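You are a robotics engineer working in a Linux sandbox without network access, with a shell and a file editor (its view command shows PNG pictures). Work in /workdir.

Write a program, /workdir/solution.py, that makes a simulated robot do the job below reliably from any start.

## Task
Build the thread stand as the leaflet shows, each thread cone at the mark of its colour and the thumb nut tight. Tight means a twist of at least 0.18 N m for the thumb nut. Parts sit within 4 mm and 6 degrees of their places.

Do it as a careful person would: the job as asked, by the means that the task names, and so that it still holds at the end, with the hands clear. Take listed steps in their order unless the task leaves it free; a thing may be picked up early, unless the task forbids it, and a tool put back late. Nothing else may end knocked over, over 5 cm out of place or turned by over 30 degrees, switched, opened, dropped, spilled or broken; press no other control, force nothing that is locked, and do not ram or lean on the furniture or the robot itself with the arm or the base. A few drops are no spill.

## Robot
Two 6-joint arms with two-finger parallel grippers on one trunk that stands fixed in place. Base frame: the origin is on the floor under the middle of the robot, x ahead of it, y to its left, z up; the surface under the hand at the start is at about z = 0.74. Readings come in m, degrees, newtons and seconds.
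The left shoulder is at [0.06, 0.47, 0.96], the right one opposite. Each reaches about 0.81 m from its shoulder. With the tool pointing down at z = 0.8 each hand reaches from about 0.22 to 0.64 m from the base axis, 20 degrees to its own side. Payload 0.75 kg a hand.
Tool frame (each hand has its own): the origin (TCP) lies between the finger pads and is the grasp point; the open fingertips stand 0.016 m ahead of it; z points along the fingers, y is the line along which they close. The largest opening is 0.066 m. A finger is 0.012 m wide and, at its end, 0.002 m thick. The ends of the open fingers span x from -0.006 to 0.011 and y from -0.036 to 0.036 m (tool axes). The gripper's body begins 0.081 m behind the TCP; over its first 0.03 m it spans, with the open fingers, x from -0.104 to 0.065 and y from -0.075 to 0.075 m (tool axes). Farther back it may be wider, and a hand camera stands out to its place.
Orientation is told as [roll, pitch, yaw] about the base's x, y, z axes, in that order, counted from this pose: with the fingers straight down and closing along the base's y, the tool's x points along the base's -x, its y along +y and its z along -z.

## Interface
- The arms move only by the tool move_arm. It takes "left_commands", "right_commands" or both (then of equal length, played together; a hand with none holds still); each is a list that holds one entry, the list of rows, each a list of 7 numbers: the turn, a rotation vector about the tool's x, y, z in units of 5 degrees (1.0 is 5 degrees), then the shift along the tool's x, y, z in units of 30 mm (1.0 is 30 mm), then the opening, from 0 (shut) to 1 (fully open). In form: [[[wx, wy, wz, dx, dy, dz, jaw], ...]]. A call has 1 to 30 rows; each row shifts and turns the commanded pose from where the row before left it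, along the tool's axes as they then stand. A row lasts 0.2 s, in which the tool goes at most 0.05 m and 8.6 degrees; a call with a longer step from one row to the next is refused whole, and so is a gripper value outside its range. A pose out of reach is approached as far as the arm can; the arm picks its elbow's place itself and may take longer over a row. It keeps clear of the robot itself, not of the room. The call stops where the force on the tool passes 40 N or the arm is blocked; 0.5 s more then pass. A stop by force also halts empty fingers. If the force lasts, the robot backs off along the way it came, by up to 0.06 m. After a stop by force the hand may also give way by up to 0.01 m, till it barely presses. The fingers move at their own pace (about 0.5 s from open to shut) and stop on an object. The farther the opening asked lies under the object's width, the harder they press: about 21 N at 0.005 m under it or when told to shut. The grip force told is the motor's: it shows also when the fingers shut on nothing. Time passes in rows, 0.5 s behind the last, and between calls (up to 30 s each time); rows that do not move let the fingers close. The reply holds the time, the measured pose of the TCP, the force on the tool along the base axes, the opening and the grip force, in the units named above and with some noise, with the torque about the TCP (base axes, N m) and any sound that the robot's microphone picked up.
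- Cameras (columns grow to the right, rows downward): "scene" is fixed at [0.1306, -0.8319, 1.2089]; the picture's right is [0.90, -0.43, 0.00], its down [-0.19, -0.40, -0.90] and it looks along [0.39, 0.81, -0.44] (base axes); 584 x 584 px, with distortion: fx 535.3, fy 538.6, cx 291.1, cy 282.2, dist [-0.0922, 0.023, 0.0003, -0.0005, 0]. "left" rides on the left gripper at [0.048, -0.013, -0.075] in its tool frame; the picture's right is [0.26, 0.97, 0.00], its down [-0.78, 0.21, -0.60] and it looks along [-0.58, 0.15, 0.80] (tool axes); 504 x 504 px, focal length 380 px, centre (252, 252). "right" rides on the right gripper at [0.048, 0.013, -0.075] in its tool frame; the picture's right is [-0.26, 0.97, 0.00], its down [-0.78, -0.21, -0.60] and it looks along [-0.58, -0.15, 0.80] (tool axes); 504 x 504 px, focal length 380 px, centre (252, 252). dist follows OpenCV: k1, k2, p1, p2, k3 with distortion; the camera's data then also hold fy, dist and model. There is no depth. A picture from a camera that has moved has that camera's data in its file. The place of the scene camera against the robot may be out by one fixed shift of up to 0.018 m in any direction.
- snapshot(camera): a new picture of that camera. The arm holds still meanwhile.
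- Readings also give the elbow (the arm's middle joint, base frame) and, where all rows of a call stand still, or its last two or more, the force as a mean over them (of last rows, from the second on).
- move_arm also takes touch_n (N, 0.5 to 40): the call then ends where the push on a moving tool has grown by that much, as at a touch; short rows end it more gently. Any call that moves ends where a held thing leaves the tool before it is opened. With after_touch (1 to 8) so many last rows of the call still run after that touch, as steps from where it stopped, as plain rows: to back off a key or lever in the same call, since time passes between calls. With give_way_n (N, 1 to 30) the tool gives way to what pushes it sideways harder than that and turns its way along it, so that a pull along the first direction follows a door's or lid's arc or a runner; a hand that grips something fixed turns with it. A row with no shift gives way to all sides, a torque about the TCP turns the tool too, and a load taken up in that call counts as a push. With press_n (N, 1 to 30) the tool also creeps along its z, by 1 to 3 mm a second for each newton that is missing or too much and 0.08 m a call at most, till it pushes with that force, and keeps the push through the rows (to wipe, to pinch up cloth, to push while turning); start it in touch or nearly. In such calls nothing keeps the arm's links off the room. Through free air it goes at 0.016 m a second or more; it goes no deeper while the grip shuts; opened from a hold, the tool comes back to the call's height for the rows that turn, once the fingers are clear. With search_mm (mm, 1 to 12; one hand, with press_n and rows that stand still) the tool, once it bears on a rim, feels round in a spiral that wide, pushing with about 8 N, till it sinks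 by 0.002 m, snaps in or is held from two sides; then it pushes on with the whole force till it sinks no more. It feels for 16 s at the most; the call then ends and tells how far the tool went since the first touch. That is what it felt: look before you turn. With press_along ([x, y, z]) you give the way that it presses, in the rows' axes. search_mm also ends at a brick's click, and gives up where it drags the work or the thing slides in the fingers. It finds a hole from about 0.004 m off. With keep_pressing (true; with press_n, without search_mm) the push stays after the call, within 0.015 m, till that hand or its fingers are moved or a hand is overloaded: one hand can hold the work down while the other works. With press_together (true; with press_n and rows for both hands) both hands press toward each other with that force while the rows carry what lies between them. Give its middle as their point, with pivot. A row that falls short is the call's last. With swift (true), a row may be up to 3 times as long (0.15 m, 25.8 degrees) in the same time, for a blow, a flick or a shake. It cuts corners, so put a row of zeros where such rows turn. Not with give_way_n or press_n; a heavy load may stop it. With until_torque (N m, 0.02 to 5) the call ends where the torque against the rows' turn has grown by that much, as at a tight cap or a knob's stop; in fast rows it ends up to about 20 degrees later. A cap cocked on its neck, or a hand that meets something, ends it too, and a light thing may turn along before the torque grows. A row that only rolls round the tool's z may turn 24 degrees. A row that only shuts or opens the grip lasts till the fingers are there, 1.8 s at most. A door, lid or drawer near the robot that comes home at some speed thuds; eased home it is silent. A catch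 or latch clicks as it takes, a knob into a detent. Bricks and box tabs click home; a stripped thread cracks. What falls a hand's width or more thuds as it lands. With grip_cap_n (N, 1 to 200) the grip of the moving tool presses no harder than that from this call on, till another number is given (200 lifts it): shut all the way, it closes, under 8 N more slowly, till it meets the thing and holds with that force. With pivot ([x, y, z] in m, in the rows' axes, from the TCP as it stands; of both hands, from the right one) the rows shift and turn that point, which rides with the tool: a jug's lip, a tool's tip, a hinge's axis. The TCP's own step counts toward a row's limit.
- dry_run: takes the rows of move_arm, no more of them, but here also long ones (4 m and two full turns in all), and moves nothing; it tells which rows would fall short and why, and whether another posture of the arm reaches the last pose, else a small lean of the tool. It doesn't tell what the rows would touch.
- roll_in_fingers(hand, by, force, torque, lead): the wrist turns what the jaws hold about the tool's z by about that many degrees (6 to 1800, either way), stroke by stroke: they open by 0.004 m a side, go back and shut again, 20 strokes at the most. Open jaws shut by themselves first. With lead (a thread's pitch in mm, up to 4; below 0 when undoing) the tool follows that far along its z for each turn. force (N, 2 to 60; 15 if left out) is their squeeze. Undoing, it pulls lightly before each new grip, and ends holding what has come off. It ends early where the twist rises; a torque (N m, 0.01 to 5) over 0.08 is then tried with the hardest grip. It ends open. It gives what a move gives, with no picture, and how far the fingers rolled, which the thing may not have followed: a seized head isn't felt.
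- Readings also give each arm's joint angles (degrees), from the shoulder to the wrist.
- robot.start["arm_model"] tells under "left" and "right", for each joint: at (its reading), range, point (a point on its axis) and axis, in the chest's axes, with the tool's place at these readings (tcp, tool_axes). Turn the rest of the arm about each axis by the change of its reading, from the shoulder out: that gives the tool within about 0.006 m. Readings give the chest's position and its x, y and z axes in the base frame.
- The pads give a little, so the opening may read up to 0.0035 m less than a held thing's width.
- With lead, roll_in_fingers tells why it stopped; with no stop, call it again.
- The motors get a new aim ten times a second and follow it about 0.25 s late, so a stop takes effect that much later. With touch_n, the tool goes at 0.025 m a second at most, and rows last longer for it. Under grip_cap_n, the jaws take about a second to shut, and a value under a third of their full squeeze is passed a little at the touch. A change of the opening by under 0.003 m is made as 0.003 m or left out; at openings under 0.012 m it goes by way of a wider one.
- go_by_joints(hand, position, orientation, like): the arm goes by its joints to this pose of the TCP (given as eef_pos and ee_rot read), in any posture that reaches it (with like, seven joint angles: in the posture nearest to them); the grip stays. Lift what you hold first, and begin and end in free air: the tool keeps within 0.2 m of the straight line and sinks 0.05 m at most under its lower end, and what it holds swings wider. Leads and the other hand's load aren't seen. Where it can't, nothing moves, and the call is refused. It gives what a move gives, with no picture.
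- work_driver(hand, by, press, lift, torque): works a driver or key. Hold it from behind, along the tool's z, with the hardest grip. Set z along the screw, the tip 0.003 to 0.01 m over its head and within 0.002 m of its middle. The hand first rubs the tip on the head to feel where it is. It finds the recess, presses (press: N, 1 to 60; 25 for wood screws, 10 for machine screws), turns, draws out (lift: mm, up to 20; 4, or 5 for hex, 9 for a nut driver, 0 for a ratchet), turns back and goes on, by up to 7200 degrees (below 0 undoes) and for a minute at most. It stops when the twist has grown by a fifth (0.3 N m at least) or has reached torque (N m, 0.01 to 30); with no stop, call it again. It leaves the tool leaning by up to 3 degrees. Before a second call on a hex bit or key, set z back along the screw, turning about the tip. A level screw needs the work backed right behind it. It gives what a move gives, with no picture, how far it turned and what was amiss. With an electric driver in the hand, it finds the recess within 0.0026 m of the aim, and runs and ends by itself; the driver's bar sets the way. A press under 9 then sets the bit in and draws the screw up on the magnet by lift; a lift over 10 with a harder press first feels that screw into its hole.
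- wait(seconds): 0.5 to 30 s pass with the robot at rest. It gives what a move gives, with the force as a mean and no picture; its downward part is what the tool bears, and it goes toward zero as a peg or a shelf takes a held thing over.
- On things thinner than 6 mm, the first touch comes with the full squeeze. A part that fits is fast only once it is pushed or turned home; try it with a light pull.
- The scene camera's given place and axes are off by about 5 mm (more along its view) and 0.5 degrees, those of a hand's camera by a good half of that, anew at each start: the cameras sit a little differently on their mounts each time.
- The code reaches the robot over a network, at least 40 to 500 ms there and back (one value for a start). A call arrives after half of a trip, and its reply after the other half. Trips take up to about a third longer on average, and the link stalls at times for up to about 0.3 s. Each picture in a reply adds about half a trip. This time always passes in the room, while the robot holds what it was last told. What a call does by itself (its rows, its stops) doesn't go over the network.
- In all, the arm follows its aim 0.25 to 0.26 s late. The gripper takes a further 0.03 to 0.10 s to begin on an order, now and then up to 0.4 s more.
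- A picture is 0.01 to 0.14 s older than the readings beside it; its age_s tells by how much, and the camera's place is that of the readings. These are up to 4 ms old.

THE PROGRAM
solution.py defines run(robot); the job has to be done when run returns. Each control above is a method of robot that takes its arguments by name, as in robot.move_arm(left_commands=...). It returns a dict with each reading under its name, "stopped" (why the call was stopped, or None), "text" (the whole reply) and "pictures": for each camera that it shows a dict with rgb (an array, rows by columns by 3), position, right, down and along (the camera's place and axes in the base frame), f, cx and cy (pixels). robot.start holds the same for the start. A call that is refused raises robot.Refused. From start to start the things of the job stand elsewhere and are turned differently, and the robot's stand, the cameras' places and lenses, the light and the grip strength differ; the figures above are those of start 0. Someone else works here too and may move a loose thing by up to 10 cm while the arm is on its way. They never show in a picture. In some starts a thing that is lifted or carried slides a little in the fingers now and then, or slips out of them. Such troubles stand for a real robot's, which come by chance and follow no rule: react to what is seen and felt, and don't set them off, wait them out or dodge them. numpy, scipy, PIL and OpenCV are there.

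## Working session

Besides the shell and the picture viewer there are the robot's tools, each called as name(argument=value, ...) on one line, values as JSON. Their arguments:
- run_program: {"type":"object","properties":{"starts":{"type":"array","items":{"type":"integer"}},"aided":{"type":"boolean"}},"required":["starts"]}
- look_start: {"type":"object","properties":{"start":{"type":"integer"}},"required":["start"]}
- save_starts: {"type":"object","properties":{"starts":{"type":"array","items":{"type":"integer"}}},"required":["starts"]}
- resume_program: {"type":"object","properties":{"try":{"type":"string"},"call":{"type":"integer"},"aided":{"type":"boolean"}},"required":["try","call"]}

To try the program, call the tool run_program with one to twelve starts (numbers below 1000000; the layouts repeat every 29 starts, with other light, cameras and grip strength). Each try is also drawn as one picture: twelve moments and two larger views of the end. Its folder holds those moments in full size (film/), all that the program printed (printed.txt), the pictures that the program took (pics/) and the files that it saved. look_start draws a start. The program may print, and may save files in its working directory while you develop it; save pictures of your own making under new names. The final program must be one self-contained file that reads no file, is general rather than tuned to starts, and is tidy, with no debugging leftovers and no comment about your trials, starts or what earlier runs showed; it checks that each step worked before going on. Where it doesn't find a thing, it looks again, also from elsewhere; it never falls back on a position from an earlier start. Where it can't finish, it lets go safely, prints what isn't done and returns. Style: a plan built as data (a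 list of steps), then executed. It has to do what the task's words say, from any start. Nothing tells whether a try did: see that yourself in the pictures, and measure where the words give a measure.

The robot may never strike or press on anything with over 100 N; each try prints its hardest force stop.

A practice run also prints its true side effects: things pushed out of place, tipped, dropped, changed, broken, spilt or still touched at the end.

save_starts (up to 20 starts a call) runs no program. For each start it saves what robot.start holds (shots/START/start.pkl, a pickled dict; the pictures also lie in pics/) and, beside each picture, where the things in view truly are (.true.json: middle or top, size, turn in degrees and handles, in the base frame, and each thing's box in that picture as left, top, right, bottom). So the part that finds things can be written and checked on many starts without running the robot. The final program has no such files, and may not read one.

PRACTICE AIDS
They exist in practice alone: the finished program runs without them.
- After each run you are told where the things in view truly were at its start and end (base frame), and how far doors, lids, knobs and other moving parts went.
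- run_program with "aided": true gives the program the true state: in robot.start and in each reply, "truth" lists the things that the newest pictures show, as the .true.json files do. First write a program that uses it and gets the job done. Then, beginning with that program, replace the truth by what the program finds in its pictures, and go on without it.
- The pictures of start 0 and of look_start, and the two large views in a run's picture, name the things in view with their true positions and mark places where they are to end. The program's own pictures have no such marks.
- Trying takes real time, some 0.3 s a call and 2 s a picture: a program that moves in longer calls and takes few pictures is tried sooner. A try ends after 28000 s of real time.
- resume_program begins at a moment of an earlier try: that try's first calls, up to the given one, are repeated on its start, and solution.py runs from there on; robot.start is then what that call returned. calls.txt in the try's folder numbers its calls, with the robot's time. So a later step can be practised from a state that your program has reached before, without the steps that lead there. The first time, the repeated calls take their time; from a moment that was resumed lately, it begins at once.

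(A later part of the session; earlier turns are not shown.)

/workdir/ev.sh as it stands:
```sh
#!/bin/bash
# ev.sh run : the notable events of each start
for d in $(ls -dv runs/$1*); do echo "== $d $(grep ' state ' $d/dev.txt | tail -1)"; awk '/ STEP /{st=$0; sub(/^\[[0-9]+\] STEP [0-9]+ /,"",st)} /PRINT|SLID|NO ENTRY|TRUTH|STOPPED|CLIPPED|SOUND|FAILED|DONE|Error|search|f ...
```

run_program(starts=[52,53,54,55,58,59,60,61,62,63], aided=true)

```text
start 52: the program ran to its end; ended at 784 s after 347 calls; force stops 0; side effects: none; picture: runs/036_start52/film.png
truly, at the start (base frame, m): thread stand base middle [0.545, 0.045, 0.768], turned -90.0 degrees; spool pin middle [0.6, -0.159, 0.796], turned -97.0 degrees; spool plate middle [0.461, -0.43, 0.744], turned 175.0 degrees; cone holder middle [0.557, 0.445, 0.759], turned -110.0 degrees; blue thread cone middle [0.53, 0.34, 0.795], turned 50.0 degrees; spool pin middle [0.596, -0.194, 0.796], turned -97.0 degrees; spool plate middle [0.439, -0.239, 0.744], turned -89.0 degrees; cone holder middle [0.324, 0.362, 0.759], turned -163.0 degrees; orange thread cone middle [0.629, 0.313, 0.795], turned -106.0 degrees; spool pin middle [0.591, -0.229, 0.796], turned -97.0 degrees; spool plate middle [0.391, -0.133, 0.744], turned -146.0 degrees; cone holder middle [0.72, 0.316, 0.759], turned -115.0 degrees; red thread cone middle [0.54, 0.24, 0.795], turned -85.0 degrees; spool pin middle [0.587, -0.263, 0.796], turned -97.0 degrees; spool plate middle [0.475, -0.342, 0.744], turned -109.0 degrees; cone holder middle [0.432, 0.346, 0.759], turned -173.0 degrees
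truly, at the end (base frame, m): thread stand base middle [0.376, -0.097, 0.768], turned -88.0 degrees; spool pin middle [0.363, -0.06, 0.802], turned -73.0 degrees; spool plate middle [0.461, -0.43, 0.744], turned 175.0 degrees; cone holder middle [0.557, 0.445, 0.759], turned -110.0 degrees; blue thread cone middle [0.53, 0.34, 0.795], turned 50.0 degrees; spool pin middle [0.528, -0.127, 0.79], turned -99.0 degrees; spool plate middle [0.373, -0.486, 0.744], turned -119.0 degrees; orange thread cone middle [0.629, 0.313, 0.795], turned -106.0 degrees; spool pin middle [0.36, 0.014, 0.802], turned -28.0 degrees; spool plate middle [0.671, -0.425, 0.744], turned 168.0 degrees; cone holder middle [0.72, 0.316, 0.759], turned -115.0 degrees; red thread cone middle [0.43, 0.473, 0.795], turned -56.0 degrees; spool pin middle [0.366, -0.134, 0.802], turned 47.0 degrees; spool plate middle [0.475, -0.342, 0.744], turned -109.0 degrees; green thread cone middle [0.647, 0.48, 0.795], turned -49.0 degrees; lower mast middle [0.576, -0.349, 0.813], turned -96.0 degrees

start 53: the program ran to its end; ended at 1918 s after 899 calls; force stops 0; side effects: none; picture: runs/036_start53/film.png
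truly, at the start (base frame, m): thread stand base middle [0.447, 0.049, 0.768], turned -91.0 degrees; spool pin middle [0.517, -0.202, 0.796], turned -92.0 degrees; spool plate middle [0.364, -0.201, 0.744], turned -124.0 degrees; cone holder middle [0.392, 0.383, 0.759], turned 78.0 degrees; blue thread cone middle [0.32, 0.218, 0.795], turned -125.0 degrees; spool pin middle [0.516, -0.237, 0.796], turned -92.0 degrees; spool plate middle [0.348, -0.471, 0.744], turned 82.0 degrees; cone holder middle [0.622, 0.358, 0.759], turned 75.0 degrees; orange thread cone middle [0.463, 0.365, 0.795], turned 75.0 degrees; spool pin middle [0.514, -0.272, 0.796], turned -92.0 degrees; spool plate middle [0.44, -0.342, 0.744], turned -92.0 degrees; cone holder middle [0.531, 0.317, 0.759], turned -100.0 degrees; red thread cone middle [0.408, 0.278, 0.795], turned -14.0 degrees; spool pin middle [0.513, -0.307, 0.796], turned -92.0 degrees; spool plate middle [0.655, -0.28, 0.744], turned -157.0 degrees; cone holder middle [0.335, 0.388, 0.759], turned -91.0 degrees
truly, at the end (base frame, m): thread stand base middle [0.29, -0.02, 0.768], turned -85.0 degrees; spool plate middle [0.274, 0.016, 0.776], turned -165.0 degrees; blue thread cone middle [0.268, 0.089, 0.836], turned -135.0 degrees; spool pin middle [0.269, 0.09, 0.802], turned -115.0 degrees; spool plate middle [0.28, -0.058, 0.776], turned 131.0 degrees; orange thread cone middle [0.274, 0.016, 0.836], turned 18.0 degrees; spool plate middle [0.288, -0.131, 0.776], turned 45.0 degrees; red thread cone middle [0.281, -0.059, 0.836], turned -55.0 degrees; spool plate middle [0.269, 0.091, 0.776], turned -31.0 degrees; green thread cone middle [0.286, -0.13, 0.836], turned 112.0 degrees; lower mast middle [0.336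, -0.016, 0.819], turned 5.0 degrees; upper mast middle [0.335, -0.016, 0.914], turned 5.0 degrees; thread guide middle [0.309, -0.018, 0.956], turned -86.0 degrees; thumb nut middle [0.335, -0.016, 0.974], turned -141.0 degrees; pin block middle [0.505, -0.304, 0.754], turned -91.0 degrees

start 54: the program ran to its end; ended at 1497 s after 696 calls; force stops 0; side effects: none; picture: runs/036_start54/film.png
truly, at the start (base frame, m): thread stand base middle [0.448, 0.046, 0.768], turned -95.0 degrees; spool pin middle [0.491, -0.157, 0.796], turned -87.0 degrees; spool plate middle [0.284, -0.24, 0.744], turned -86.0 degrees; cone holder middle [0.419, 0.434, 0.759], turned -11.0 degrees; blue thread cone middle [0.514, 0.336, 0.795], turned 171.0 degrees; spool pin middle [0.493, -0.192, 0.796], turned -87.0 degrees; spool plate middle [0.406, -0.178, 0.744], turned 95.0 degrees; cone holder middle [0.347, 0.347, 0.759], turned 178.0 degrees; orange thread cone middle [0.699, 0.364, 0.795], turned -179.0 degrees; spool pin middle [0.494, -0.227, 0.796], turned -87.0 degrees; spool plate middle [0.407, -0.417, 0.744], turned 97.0 degrees; cone holder middle [0.411, 0.371, 0.759], turned 60.0 degrees; red thread cone middle [0.322, 0.259, 0.795], turned -125.0 degrees; spool pin middle [0.496, -0.262, 0.796], turned -87.0 degrees; spool plate middle [0.3, -0.45, 0.744], turned -91.0 degrees; cone holder middle [0.308, 0.133, 0.759], turned -75.0 degrees
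truly, at the end (base frame, m): thread stand base middle [0.288, -0.018, 0.768], turned -86.0 degrees; spool plate middle [0.285, -0.129, 0.776], turned -68.0 degrees; blue thread cone middle [0.269, 0.092, 0.836], turned 131.0 degrees; spool plate middle [0.268, 0.092, 0.776], turned -171.0 degrees; orange thread cone middle [0.274, 0.017, 0.836], turned 110.0 degrees; spool plate middle [0.273, 0.019, 0.776], turned 99.0 degrees; red thread cone middle [0.281, -0.056, 0.836], turned -151.0 degrees; spool plate middle [0.278, -0.055, 0.776], turned -42.0 degrees; green thread cone middle [0.285, -0.128, 0.836], turned 15.0 degrees; lower mast middle [0.334, -0.014, 0.819], turned 4.0 degrees; upper mast middle [0.496, -0.299, 0.777], turned -70.0 degrees; thread guide middle [0.555, -0.463, 0.751], turned -135.0 degrees; thumb nut middle [0.678, -0.365, 0.747], turned -179.0 degrees; pin block middle [0.491, -0.256, 0.754], turned -87.0 degrees; leaflet middle [0.645, 0.068, 0.873], turned -89.0 degrees

start 55: the program ran to its end; ended at 1677 s after 856 calls; force stops 0; side effects: none; picture: runs/036_start55/film.png
truly, at the start (base frame, m): thread stand base middle [0.445, 0.05, 0.768], turned -90.0 degrees; spool pin middle [0.509, -0.164, 0.796], turned -92.0 degrees; spool plate middle [0.426, -0.226, 0.744], turned 37.0 degrees; cone holder middle [0.529, 0.382, 0.759], turned -67.0 degrees; blue thread cone middle [0.403, 0.37, 0.795], turned -68.0 degrees; spool pin middle [0.508, -0.199, 0.796], turned -92.0 degrees; spool plate middle [0.353, -0.386, 0.744], turned -179.0 degrees; cone holder middle [0.313, 0.332, 0.759], turned -81.0 degrees; orange thread cone middle [0.581, 0.301, 0.795], turned 18.0 degrees; spool pin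 middle [0.507, -0.234, 0.796], turned -92.0 degrees; spool plate middle [0.64, -0.271, 0.744], turned -109.0 degrees; cone holder middle [0.233, 0.219, 0.759], turned -111.0 degrees; red thread cone middle [0.299, 0.252, 0.795], turned 108.0 degrees; spool pin middle [0.506, -0.269, 0.796], turned -92.0 degrees; spool plate middle [0.387, -0.465, 0.744], turned -89.0 degrees; cone holder middle [0.259, 0.341, 0.759], turned 169.0 degrees
truly, at the end (base frame, m): thread stand base middle [0.293, -0.021, 0.768], turned -86.0 degrees; spool plate middle [0.273, 0.088, 0.776], turned 145.0 degrees; blue thread cone middle [0.274, 0.086, 0.836], turned -108.0 degrees; spool plate middle [0.283, -0.059, 0.776], turned -146.0 degrees; orange thread cone middle [0.278, 0.016, 0.836], turned -52.0 degrees; spool plate middle [0.288, -0.132, 0.776], turned -90.0 degrees; red thread cone middle [0.283, -0.058, 0.836], turned 82.0 degrees; spool plate middle [0.278, 0.015, 0.776], turned -85.0 degrees; green thread cone middle [0.288, -0.132, 0.836], turned -79.0 degrees; lower mast middle [0.338, -0.018, 0.82], turned 4.0 degrees; upper mast middle [0.338, -0.018, 0.914], turned 4.0 degrees; thread guide middle [0.311, -0.02, 0.956], turned -87.0 degrees; thumb nut middle [0.337, -0.018, 0.974], turned -162.0 degrees; pin block middle [0.5, -0.263, 0.754], turned -91.0 degrees

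start 58: the program ran to its end; ended at 1380 s after 666 calls; force stops 0; side effects: none; picture: runs/036_start58/film.png
truly, at the start (base frame, m): thread stand base middle [0.404, 0.039, 0.768], turned -89.0 degrees; spool pin middle [0.5, -0.165, 0.796], turned -90.0 degrees; spool plate middle [0.313, -0.41, 0.744], turned 128.0 degrees; cone holder middle [0.342, 0.343, 0.759], turned -32.0 degrees; blue thread cone middle [0.432, 0.348, 0.795], turned -121.0 degrees; spool pin middle [0.5, -0.2, 0.796], turned -90.0 degrees; spool plate middle [0.336, -0.177, 0.744], turned -97.0 degrees; cone holder middle [0.276, 0.436, 0.759], turned -101.0 degrees; orange thread cone middle [0.668, 0.305, 0.795], turned 2.0 degrees; spool pin middle [0.5, -0.235, 0.796], turned -90.0 degrees; spool plate middle [0.328, -0.287, 0.744], turned 110.0 degrees; cone holder middle [0.501, 0.436, 0.759], turned 113.0 degrees; red thread cone middle [0.452, 0.25, 0.795], turned -112.0 degrees; spool pin middle [0.5, -0.27, 0.796], turned -90.0 degrees; spool plate middle [0.687, -0.333, 0.744], turned -16.0 degrees; cone holder middle [0.252, 0.374, 0.759], turned 54.0 degrees
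truly, at the end (base frame, m): thread stand base middle [0.288, -0.023, 0.768], turned -86.0 degrees; spool plate middle [0.279, -0.061, 0.776], turned 116.0 degrees; blue thread cone middle [0.268, 0.087, 0.836], turned -164.0 degrees; spool plate middle [0.268, 0.087, 0.776], turned -7.0 degrees; orange thread cone middle [0.274, 0.012, 0.836], turned -21.0 degrees; spool plate middle [0.274, 0.013, 0.776], turned 83.0 degrees; red thread cone middle [0.279, -0.059, 0.836], turned -155.0 degrees; spool pin middle [0.284, -0.135, 0.802], turned 72.0 degrees; spool plate middle [0.285, -0.135, 0.776], turned 124.0 degrees; green thread cone middle [0.286, -0.135, 0.836], turned -82.0 degrees; lower mast middle [0.435, -0.151, 0.807], turned -35.0 degrees; upper mast middle [0.498, -0.311, 0.813], turned -89.0 degrees; thread guide middle [0.414, 0.501, 0.751], turned -179.0 degrees; thumb nut middle [0.441, -0.396, 0.747], turned -153.0 degrees; pin block middle [0.497, -0.264, 0.754], turned -89.0 degrees; leaflet middle [0.636, 0.033, 0.873], turned -89.0 degrees

start 59: the program ran to its end; ended at 1830 s after 753 calls; force stops 0; side effects: none; picture: runs/036_start59/film.png
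truly, at the start (base frame, m): thread stand base middle [0.504, 0.096, 0.768], turned -93.0 degrees; spool pin middle [0.548, -0.119, 0.796], turned -88.0 degrees; spool plate middle [0.329, -0.206, 0.744], turned 170.0 degrees; cone holder middle [0.399, 0.325, 0.759], turned -16.0 degrees; blue thread cone middle [0.49, 0.412, 0.795], turned -14.0 degrees; spool pin middle [0.549, -0.154, 0.796], turned -88.0 degrees; spool plate middle [0.634, -0.409, 0.744], turned 64.0 degrees; cone holder middle [0.449, 0.479, 0.759], turned -159.0 degrees; orange thread cone middle [0.677, 0.383, 0.795], turned 3.0 degrees; spool pin middle [0.55, -0.189, 0.796], turned -88.0 degrees; spool plate middle [0.326, -0.374, 0.744], turned -67.0 degrees; cone holder middle [0.301, 0.349, 0.759], turned 94.0 degrees; red thread cone middle [0.507, 0.325, 0.795], turned -82.0 degrees; spool pin middle [0.551, -0.224, 0.796], turned -88.0 degrees; spool plate middle [0.692, -0.224, 0.744], turned -165.0 degrees; cone holder middle [0.363, 0.267, 0.759], turned 13.0 degrees
truly, at the end (base frame, m): thread stand base middle [0.326, -0.043, 0.768], turned -90.0 degrees; spool plate middle [0.315, -0.006, 0.776], turned -131.0 degrees; blue thread cone middle [0.313, 0.067, 0.836], turned -73.0 degrees; spool plate middle [0.314, 0.068, 0.776], turned 109.0 degrees; orange thread cone middle [0.316, -0.005, 0.836], turned -41.0 degrees; spool plate middle [0.314, -0.08, 0.776], turned -22.0 degrees; red thread cone middle [0.315, -0.082, 0.836], turned -139.0 degrees; spool plate middle [0.315, -0.154, 0.776], turned 59.0 degrees; green thread cone middle [0.315, -0.154, 0.836], turned -92.0 degrees; lower mast middle [0.444, -0.204, 0.75], turned 22.0 degrees; upper mast middle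 [0.545, -0.267, 0.813], turned -84.0 degrees; thread guide middle [0.462, -0.383, 0.751], turned 135.0 degrees; thumb nut middle [0.422, -0.238, 0.747], turned 138.0 degrees; leaflet middle [0.694, 0.095, 0.873], turned -90.0 degrees; pin block middle [0.542, -0.22, 0.754], turned -86.0 degrees

start 60: the program ran to its end; ended at 1333 s after 522 calls; force stops 0; side effects: none; picture: runs/036_start60/film.png
truly, at the start (base frame, m): thread stand base middle [0.428, 0.052, 0.768], turned -95.0 degrees; spool pin middle [0.5, -0.181, 0.796], turned -95.0 degrees; spool plate middle [0.592, -0.229, 0.744], turned 170.0 degrees; cone holder middle [0.346, 0.276, 0.759], turned -141.0 degrees; blue thread cone middle [0.407, 0.387, 0.795], turned -112.0 degrees; spool pin middle [0.497, -0.216, 0.796], turned -95.0 degrees; spool plate middle [0.32, -0.351, 0.744], turned -124.0 degrees; orange thread cone middle [0.655, 0.321, 0.795], turned -128.0 degrees; spool pin middle [0.495, -0.251, 0.796], turned -95.0 degrees; spool plate middle [0.364, -0.178, 0.744], turned 84.0 degrees; cone holder middle [0.249, 0.32, 0.759], turned -44.0 degrees; red thread cone middle [0.44, 0.289, 0.795], turned -139.0 degrees; spool pin middle [0.492, -0.285, 0.796], turned -95.0 degrees; spool plate middle [0.684, -0.259, 0.744], turned -34.0 degrees; cone holder middle [0.278, 0.248, 0.759], turned 97.0 degrees; green thread cone middle [0.57, 0.445, 0.795], turned -96.0 degrees
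truly, at the end (base frame, m): thread stand base middle [0.292, -0.024, 0.768], turned -87.0 degrees; spool plate middle [0.281, -0.061, 0.776], turned -52.0 degrees; cone holder middle [0.281, -0.062, 0.8], turned 179.0 degrees; spool pin middle [0.278, 0.012, 0.802], turned -101.0 degrees; spool plate middle [0.278, 0.012, 0.776], turned -151.0 degrees; orange thread cone middle [0.655, 0.321, 0.795], turned -128.0 degrees; spool pin middle [0.282, -0.062, 0.802], turned -117.0 degrees; spool plate middle [0.274, 0.086, 0.776], turned -177.0 degrees; cone holder middle [0.277, 0.012, 0.8], turned -176.0 degrees; red thread cone middle [0.44, 0.289, 0.795], turned -139.0 degrees; spool pin middle [0.286, -0.136, 0.802], turned 51.0 degrees; spool plate middle [0.285, -0.135, 0.776], turned 104.0 degrees; cone holder middle [0.286, -0.137, 0.8], turned -128.0 degrees; green thread cone middle [0.57, 0.445, 0.795], turned -96.0 degrees; lower mast middle [0.483, -0.372, 0.813], turned -93.0 degrees; upper mast middle [0.486, -0.327, 0.813], turned -93.0 degrees

start 61: the program ran to its end; ended at 2102 s after 955 calls; force stops 0; side effects: none; picture: runs/036_start61/film.png
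truly, at the start (base frame, m): thread stand base middle [0.394, 0.09, 0.768], turned -87.0 degrees; spool pin middle [0.459, -0.105, 0.796], turned -91.0 degrees; spool plate middle [0.239, -0.181, 0.744], turned -119.0 degrees; cone holder middle [0.209, 0.316, 0.759], turned 127.0 degrees; blue thread cone middle [0.35, 0.339, 0.795], turned -111.0 degrees; spool pin middle [0.459, -0.14, 0.796], turned -91.0 degrees; spool plate middle [0.378, -0.139, 0.744], turned 39.0 degrees; cone holder middle [0.262, 0.405, 0.759], turned 87.0 degrees; orange thread cone middle [0.619, 0.397, 0.795], turned -112.0 degrees; spool pin middle [0.458, -0.175, 0.796], turned -91.0 degrees; spool plate middle [0.221, -0.317, 0.744], turned -90.0 degrees; cone holder middle [0.304, 0.496, 0.759], turned 145.0 degrees; red thread cone middle [0.44, 0.303, 0.795], turned 36.0 degrees; spool pin middle [0.458, -0.21, 0.796], turned -91.0 degrees; spool plate middle [0.309, -0.296, 0.744], turned 161.0 degrees; cone holder middle [0.458, 0.41, 0.759], turned -4.0 degrees
truly, at the end (base frame, m): thread stand base middle [0.29, -0.022, 0.768], turned -88.0 degrees; spool plate middle [0.274, 0.089, 0.776], turned -154.0 degrees; blue thread cone middle [0.275, 0.088, 0.836], turned -142.0 degrees; spool plate middle [0.28, -0.059, 0.776], turned -176.0 degrees; orange thread cone middle [0.278, 0.017, 0.836], turned -111.0 degrees; spool plate middle [0.283, -0.132, 0.776], turned -146.0 degrees; red thread cone middle [0.282, -0.059, 0.836], turned -8.0 degrees; spool plate middle [0.277, 0.015, 0.776], turned 133.0 degrees; green thread cone middle [0.283, -0.134, 0.836], turned -41.0 degrees; lower mast middle [0.336, -0.02, 0.82], turned 2.0 degrees; upper mast middle [0.335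, -0.02, 0.914], turned 2.0 degrees; thread guide middle [0.308, -0.021, 0.956], turned -88.0 degrees; thumb nut middle [0.334, -0.02, 0.974], turned -143.0 degrees; pin block middle [0.455, -0.204, 0.754], turned -90.0 degrees

start 62: the program ran to its end; ended at 1901 s after 872 calls; force stops 0; side effects: none; picture: runs/036_start62/film.png
truly, at the start (base frame, m): thread stand base middle [0.445, 0.037, 0.768], turned -92.0 degrees; spool pin middle [0.5, -0.165, 0.796], turned -90.0 degrees; spool plate middle [0.32, -0.164, 0.744], turned 75.0 degrees; cone holder middle [0.277, 0.333, 0.759], turned 101.0 degrees; blue thread cone middle [0.339, 0.261, 0.795], turned -123.0 degrees; spool pin middle [0.5, -0.2, 0.796], turned -90.0 degrees; spool plate middle [0.287, -0.271, 0.744], turned 107.0 degrees; cone holder middle [0.256, 0.28, 0.759], turned -65.0 degrees; orange thread cone middle [0.612, 0.358, 0.795], turned 100.0 degrees; spool pin middle [0.5, -0.235, 0.796], turned -90.0 degrees; spool plate middle [0.6, -0.241, 0.744], turned -161.0 degrees; cone holder middle [0.352, 0.39, 0.759], turned -58.0 degrees; red thread cone middle [0.432, 0.328, 0.795], turned 92.0 degrees; spool pin middle [0.5, -0.27, 0.796], turned -90.0 degrees; spool plate middle [0.392, -0.302, 0.744], turned 101.0 degrees; cone holder middle [0.467, 0.441, 0.759], turned 40.0 degrees
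truly, at the end (base frame, m): thread stand base middle [0.288, -0.022, 0.768], turned -86.0 degrees; spool pin middle [0.268, 0.088, 0.802], turned -121.0 degrees; spool plate middle [0.273, 0.014, 0.776], turned 33.0 degrees; blue thread cone middle [0.268, 0.09, 0.836], turned -151.0 degrees; spool plate middle [0.284, -0.133, 0.776], turned 34.0 degrees; orange thread cone middle [0.274, 0.015, 0.836], turned 42.0 degrees; spool plate middle [0.279, -0.059, 0.776], turned -127.0 degrees; red thread cone middle [0.279, -0.062, 0.836], turned 36.0 degrees; spool plate middle [0.268, 0.089, 0.776], turned -146.0 degrees; green thread cone middle [0.284, -0.134, 0.836], turned 35.0 degrees; lower mast middle [0.334, -0.019, 0.82], turned 4.0 degrees; upper mast middle [0.333, -0.019, 0.914], turned -85.0 degrees; thread guide middle [0.306, -0.02, 0.956], turned -87.0 degrees; thumb nut middle [0.332, -0.019, 0.974], turned -176.0 degrees; pin block middle [0.495, -0.266, 0.754], turned -91.0 degrees

start 63: the program ran to its end; ended at 2042 s after 867 calls; force stops 0; side effects: none; picture: runs/036_start63/film.png
truly, at the start (base frame, m): thread stand base middle [0.477, 0.039, 0.768], turned -89.0 degrees; spool pin middle [0.543, -0.152, 0.796], turned -92.0 degrees; spool plate middle [0.342, -0.181, 0.744], turned -10.0 degrees; cone holder middle [0.303, 0.353, 0.759], turned -108.0 degrees; blue thread cone middle [0.371, 0.331, 0.795], turned -90.0 degrees; spool pin middle [0.541, -0.187, 0.796], turned -92.0 degrees; spool plate middle [0.431, -0.249, 0.744], turned 24.0 degrees; cone holder middle [0.314, 0.232, 0.759], turned 57.0 degrees; orange thread cone middle [0.618, 0.42, 0.795], turned -150.0 degrees; spool pin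 middle [0.54, -0.222, 0.796], turned -92.0 degrees; spool plate middle [0.653, -0.408, 0.744], turned 37.0 degrees; cone holder middle [0.381, 0.264, 0.759], turned -40.0 degrees; red thread cone middle [0.563, 0.314, 0.795], turned 128.0 degrees; spool pin middle [0.539, -0.257, 0.796], turned -92.0 degrees; spool plate middle [0.434, -0.34, 0.744], turned 20.0 degrees; cone holder middle [0.405, 0.452, 0.759], turned -137.0 degrees
truly, at the end (base frame, m): thread stand base middle [0.321, -0.044, 0.768], turned -87.0 degrees; spool plate middle [0.307, -0.008, 0.776], turned 64.0 degrees; blue thread cone middle [0.302, 0.065, 0.836], turned -120.0 degrees; spool plate middle [0.311, -0.081, 0.776], turned 62.0 degrees; orange thread cone middle [0.307, -0.007, 0.836], turned 155.0 degrees; spool plate middle [0.302, 0.066, 0.776], turned 85.0 degrees; red thread cone middle [0.312, -0.085, 0.836], turned 72.0 degrees; green thread cone middle [0.314, -0.155, 0.836], turned -17.0 degrees; lower mast middle [0.367, -0.042, 0.82], turned 4.0 degrees; upper mast middle [0.366, -0.042, 0.914], turned -175.0 degrees; thread guide middle [0.34, -0.044, 0.956], turned -86.0 degrees; thumb nut middle [0.366, -0.042, 0.974], turned 96.0 degrees; pin block middle [0.531, -0.252, 0.754], turned -91.0 degrees
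```

```bash
cd /workdir; ./ev.sh 036 120 40 | grep -v 'TRUTH.*held\|SOUND\|: dropped\|SLID'
```

```text
== runs/036_start52 [347] state failed t=784 real=735 cpu=115 mb=463
[286] PRINT INJECTED drop of pin [536.3 -127.6 882.5]
[287] TRUTH pin [527. -127. 790.] off [-79.4 32.6 -6.2] tilt 0 yaw -99.0
[292] search pin [536.2 -127.5 883.3]
[298] found at [668.5 -124.3 755.8] [-0. 1. 0.]
[307] TRUTH pin [528. -127. 790.] off [-138.3 -52.7 32.1] tilt 0 yaw -99.0
[347] PRINT pin 4: the pin cannot be reached
[347] PRINT pin 4: the pin cannot be reached
[347] PRINT pin 4: the pin cannot be reached
[347] PRINT pin 4: the pin cannot be reached
[347] PRINT pin 4: the pin cannot be reached
[347] FAILED pin 4
== runs/036_start53 [899] state s25 t=1918 real=1893 cpu=297 mb=466
[218] PRINT INJECTED drop of pin [400.8 -14.1 876.6]
[224] search pin [401.2 -13.9 876.7]
[229] found at [395.6 -9.3 745.9] [0.2 1. -0. ]
[230] TRUTH pin [411. 44. 744.] off [5.2 4.4 -0.2] tilt 90 yaw 169.0
[306] PRINT pin 4: the pin is not at its place
[306] search pin [395.6 -9.3 745.9]
[313] found at [393.4 -8.7 752. ] [0.2 1. -0.1]
[316] PRINT pin 4: the pin is not at its place
[316] search pin [393.4 -8.7 752. ]
[325] found at [404.3 -9.9 745.4] [0.2 1. 0. ]
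[326] TRUTH pin [411. 44. 744.] off [-3.1 4.9 -1.6] tilt 90 yaw 169.0
[742] PRINT guide arm: the guide arm is not at its place
[742] search guide arm [297. -369.2 740.1]
[745] found at [352.4 -442.6 740.2] [0. 0. 1.]
[778] PRINT INJECTED drop of thumb nut [360.8 -284.4 900.1]
[784] search thumb nut [361.6 -283.3 902. ]
[786] found at [360.8 -283.6 740. ] [0. -0. 1.]
[898] PRINT The thumb nut took a twist of about 0.38 N m.
[899] ALL DONE grip 33.1
== runs/036_start54 [696] state failed t=1496 real=1317 cpu=155 mb=459
[456] PRINT INJECTED drop of holder [359.3 528.5 824. ]
[462] search holder [361. 528.7 826.3]
[464] found at [359.1 529.3 739.9] [-0. -0. 1.]
[466] TRUTH holder [290. 546. 759.] off [-69.1 16.7 0.1] tilt 0 yaw -1.0
[467] TRUTH holder [278. 548. 759.] off [-81.1 18.7 0.1] tilt 0 yaw 0.0
[467] PRINT holder 2: the holder is not at its place
[467] search holder [359.1 529.3 739.9]
[469] found at [283.8 543.2 739.9] [-0. -0. 1.]
[600] PRINT cone 2: no free way for the left arm
[686] PRINT INJECTED drop of upper mast [474.6 -240.1 942.6]
[692] search upper mast [476.1 -240. 942.6]
[696] found at [473.9 -242.7 773.8] [0.3 -0.9 0. ]
[696] PRINT upper mast: the upper mast cannot be reached
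[696] PRINT upper mast: the upper mast cannot be reached
[696] PRINT upper mast: the upper mast cannot be reached
[696] PRINT upper mast: the upper mast cannot be reached
[696] FAILED upper mast
== runs/036_start55 [856] state s25 t=1677 real=1615 cpu=149 mb=462
[110] PRINT INJECTED drop of holder [293.2 276.6 874.5]
[111] TRUTH holder [295. 277. 759.] off [-14.7 -54.4 0. ] tilt 0 yaw -111.0
[116] search holder [293.1 278.3 874.9]
[118] found at [292.2 276.3 740. ] [0. 0. 1.]
[518] PRINT INJECTED drop of cone [620.4 387.3 806. ]
[524] search green cone [622.1 386.2 811.7]
[526] found at [625. 386.8 739.7] [0. 0. 1.]
[855] PRINT The thumb nut took a twist of about 0.30 N m.
[856] ALL DONE grip 26.1
== runs/036_start58 [666] state failed t=1380 real=1216 cpu=150 mb=458
[94] PRINT INJECTED drop of plate [357.6 -186.7 922.3]
[95] TRUTH plate [358. -184. 744.] off [30.9 104.6 -0.4] tilt 0 yaw -100.0
[100] search plate [359.7 -184.8 922.9]
[102] found at [358.3 -186. 739.8] [0. -0. 1.]
[656] PRINT INJECTED drop of lower mast [434.2 -154.9 940.6]
[662] search lower mast [435.3 -155. 940.7]
[666] found at [553.1 -31.7 757.8] [0. -1. -0.]
[666] PRINT lower mast: the lower mast cannot be reached
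[666] PRINT lower mast: the lower mast cannot be reached
[666] PRINT lower mast: the lower mast cannot be reached
[666] PRINT lower mast: the lower mast cannot be reached
[666] FAILED lower mast
== runs/036_start59 [753] state failed t=1829 real=1673 cpu=402 mb=464
[445] PRINT INJECTED drop of holder [428.3 166.9 892.1]
[451] search holder [429.2 165.5 892.4]
[453] found at [428.3 165.5 740. ] [-0. 0. 1.]
[676] PRINT INJECTED drop of lower mast [523.8 -285.4 934.7]
[682] search lower mast [523.6 -284.6 936.2]
[735] PRINT lower mast: the lower mast is not to be found
[735] search lower mast [523.6 -284.6 740. ]
[753] found at [521. -271.6 755.1] [-0.1 1. 0. ]
[753] PRINT lower mast: the lower mast cannot be reached
[753] PRINT lower mast: the lower mast cannot be reached
[753] PRINT lower mast: the lower mast cannot be reached
[753] FAILED lower mast
== runs/036_start60 [522] state failed t=1332 real=1210 cpu=189 mb=459
[456] PRINT INJECTED drop of holder [301.2 177.9 927.1]
[457] TRUTH holder [369. 300. 753.] off [163.1 39.2 -6. ] tilt 94 yaw -25.0
[462] search holder [301.3 176.3 927.5]
[480] found at [372.6 319.5 756.9] [-0.4 -0.9 -0.1]
[522] PRINT holder 1: the holder cannot be reached
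[522] PRINT holder 1: the holder cannot be reached
[522] PRINT holder 1: the holder cannot be reached
[522] PRINT holder 1: the holder cannot be reached
[522] PRINT holder 1: the holder cannot be reached
[522] FAILED holder 1
== runs/036_start61 [955] state s25 t=2102 real=1972 cpu=256 mb=457
[336] PRINT INJECTED drop of plate [408.9 -269.3 934.6]
[337] TRUTH plate [405. -272. 744.] off [96. 22.9 -0.7] tilt 0 yaw 2.0
[342] search plate [409.4 -268.8 934.8]
[344] found at [404.4 -270.4 740. ] [0. -0. 1.]
[490] CLIPPED ["left hand out of reach, approached as far as the arm can: row 2 (row 2: the arm would meet the robot's b
[491] PRINT holder 2: the left arm was at the end of its reach
[578] PRINT INJECTED drop of cone [378. 8.2 873.6]
[584] search green cone [376.9 6.2 875.4]
[591] found at [393.4 6.5 770. ] [1. -0. 0.1]
[596] PRINT cone 4: the green cone is not at its place
[596] search green cone [393.4 6.5 770. ]
[603] found at [401.6 5.3 768.7] [1. -0. 0.1]
[621] STOPPED row 20 (left hand): the held thing left the tool
[621] PRINT cone 4: the left arm was stopped: stopped in row 20 (left hand): the held thing left the tool
[625] search green cone [408.1 466.3 849.6]
[629] found at [407.8 460.4 770.7] [0.7 0.7 -0.1]
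[954] PRINT The thumb nut took a twist of about 0.34 N m.
[955] ALL DONE grip 33.5
== runs/036_start62 [872] state s25 t=1901 real=1763 cpu=167 mb=461
[93] PRINT INJECTED drop of plate [315.1 -168.5 834.7]
[99] search plate [315.9 -167.2 837.4]
[101] found at [315.7 -167.6 740.1] [0. 0. 1.]
[667] PRINT INJECTED drop of upper mast [490.9 -317.6 905.4]
[673] search upper mast [490.9 -316.9 908.6]
[677] found at [499.7 -325.3 745.4] [0. -0. 1.]
[685] STOPPED row 9 (right hand): the held thing left the tool
[685] PRINT upper mast: the right arm was stopped: stopped in row 9 (right hand): the held thing left the tool
[689] search upper mast [497. -323.4 791.1]
[691] found at [494. -317.4 745.2] [-0. -0. 1.]
[700] PRINT upper mast: the fingers missed the upper mast
[700] search rack [494. -271.2 739.5]
[702] found at [493.5 -270.9 739.8] [0. 0. 1.]
[871] PRINT The thumb nut took a twist of about 0.31 N m.
[872] ALL DONE grip 33.4
== runs/036_start63 [867] state s25 t=2042 real=1937 cpu=136 mb=463
[289] PRINT INJECTED drop of plate [420.8 -131.5 887.9]
[295] search plate [421.2 -130.6 888.3]
[297] found at [421.1 -130.9 740.1] [0. 0. 1.]
[475] PRINT INJECTED drop of holder [440.2 260.4 883.5]
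[481] search holder [442.1 258.8 883.4]
[483] found at [440. 260.1 740. ] [-0. 0. 1.]
[712] NO ENTRY upper mast [0.7 9.9 0. 6.2 -0.2 -0.3]
[866] PRINT The thumb nut took a twist of about 0.34 N m.
[867] ALL DONE grip 33.1
```

```bash
cd /workdir && ls && wc -l src/*.py
```

```text
a.txt
an3.py
b.txt
ba0.py
base53.txt
chaos.py
dev.py
e1.py
e10.py
e11.py
e12.py
e13.py
e14.py
e15.py
e16.py
e17.py
e18.py
e19.py
e2.py
e20.py
e21.py
e3.py
e4.py
e5.py
e6.py
e7.py
e8.py
e9.py
ev.sh
fing.py
fn.sh
full.py
full_chaos.py
kin.py
lg.sh
m1.txt
m2.txt
mem.log
mk.py
mock.py
mont.py
p1.py
p10.py
p11.py
p12.py
p13.py
p14.py
p15.py
p16.py
p17.py
p18.py
p19.py
p2.py
p20.py
p21.py
p22.py
p23.py
p24.py
p25.py
p26.py
p27.py
p3.py
p4.py
p5.py
p6.py
p7.py
p8.py
p9.py
pics
rec.py
runs
shots
solution.py
src
src_027
src_031
src_033
src_034
src_035
src_036
start0
stats.py
t1.py
t10.py
t11.py
t12.py
t13.py
t14.py
t15.py
t16.py
t17.py
t18.py
t19.py
t2.py
t20.py
t21.py
t22.py
t23.py
t24.py
t25.py
t26.py
t27.py
t28.py
t29.py
t3.py
t30.py
t31.py
t32.py
t33.py
t34.py
t35.py
t36.py
t37.py
t38.py
t39.py
t4.py
t40.py
t41.py
t42.py
t43.py
t44.py
t45.py
t46.py
t47.py
t48.py
t49.py
t5.py
t50.py
t51.py
t52.py
t53.py
t54.py
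t55.py
t56.py
t6.py
t7.py
t8.py
t9.py
top.py
v
w0.pkl
w13.pkl
w20.pkl
w27.pkl
xlib.py
   110 src/10_geom.py
   131 src/15_kin.py
   127 src/20_shape.py
   140 src/25_parts.py
   230 src/30_view.py
   121 src/40_calib.py
   187 src/45_arm.py
   151 src/50_world.py
   200 src/60_find.py
   281 src/65_watch.py
   172 src/70_grasp.py
   224 src/80_work.py
   139 src/85_drag.py
   199 src/87_fit.py
    71 src/90_plan.py
  2483 total
```

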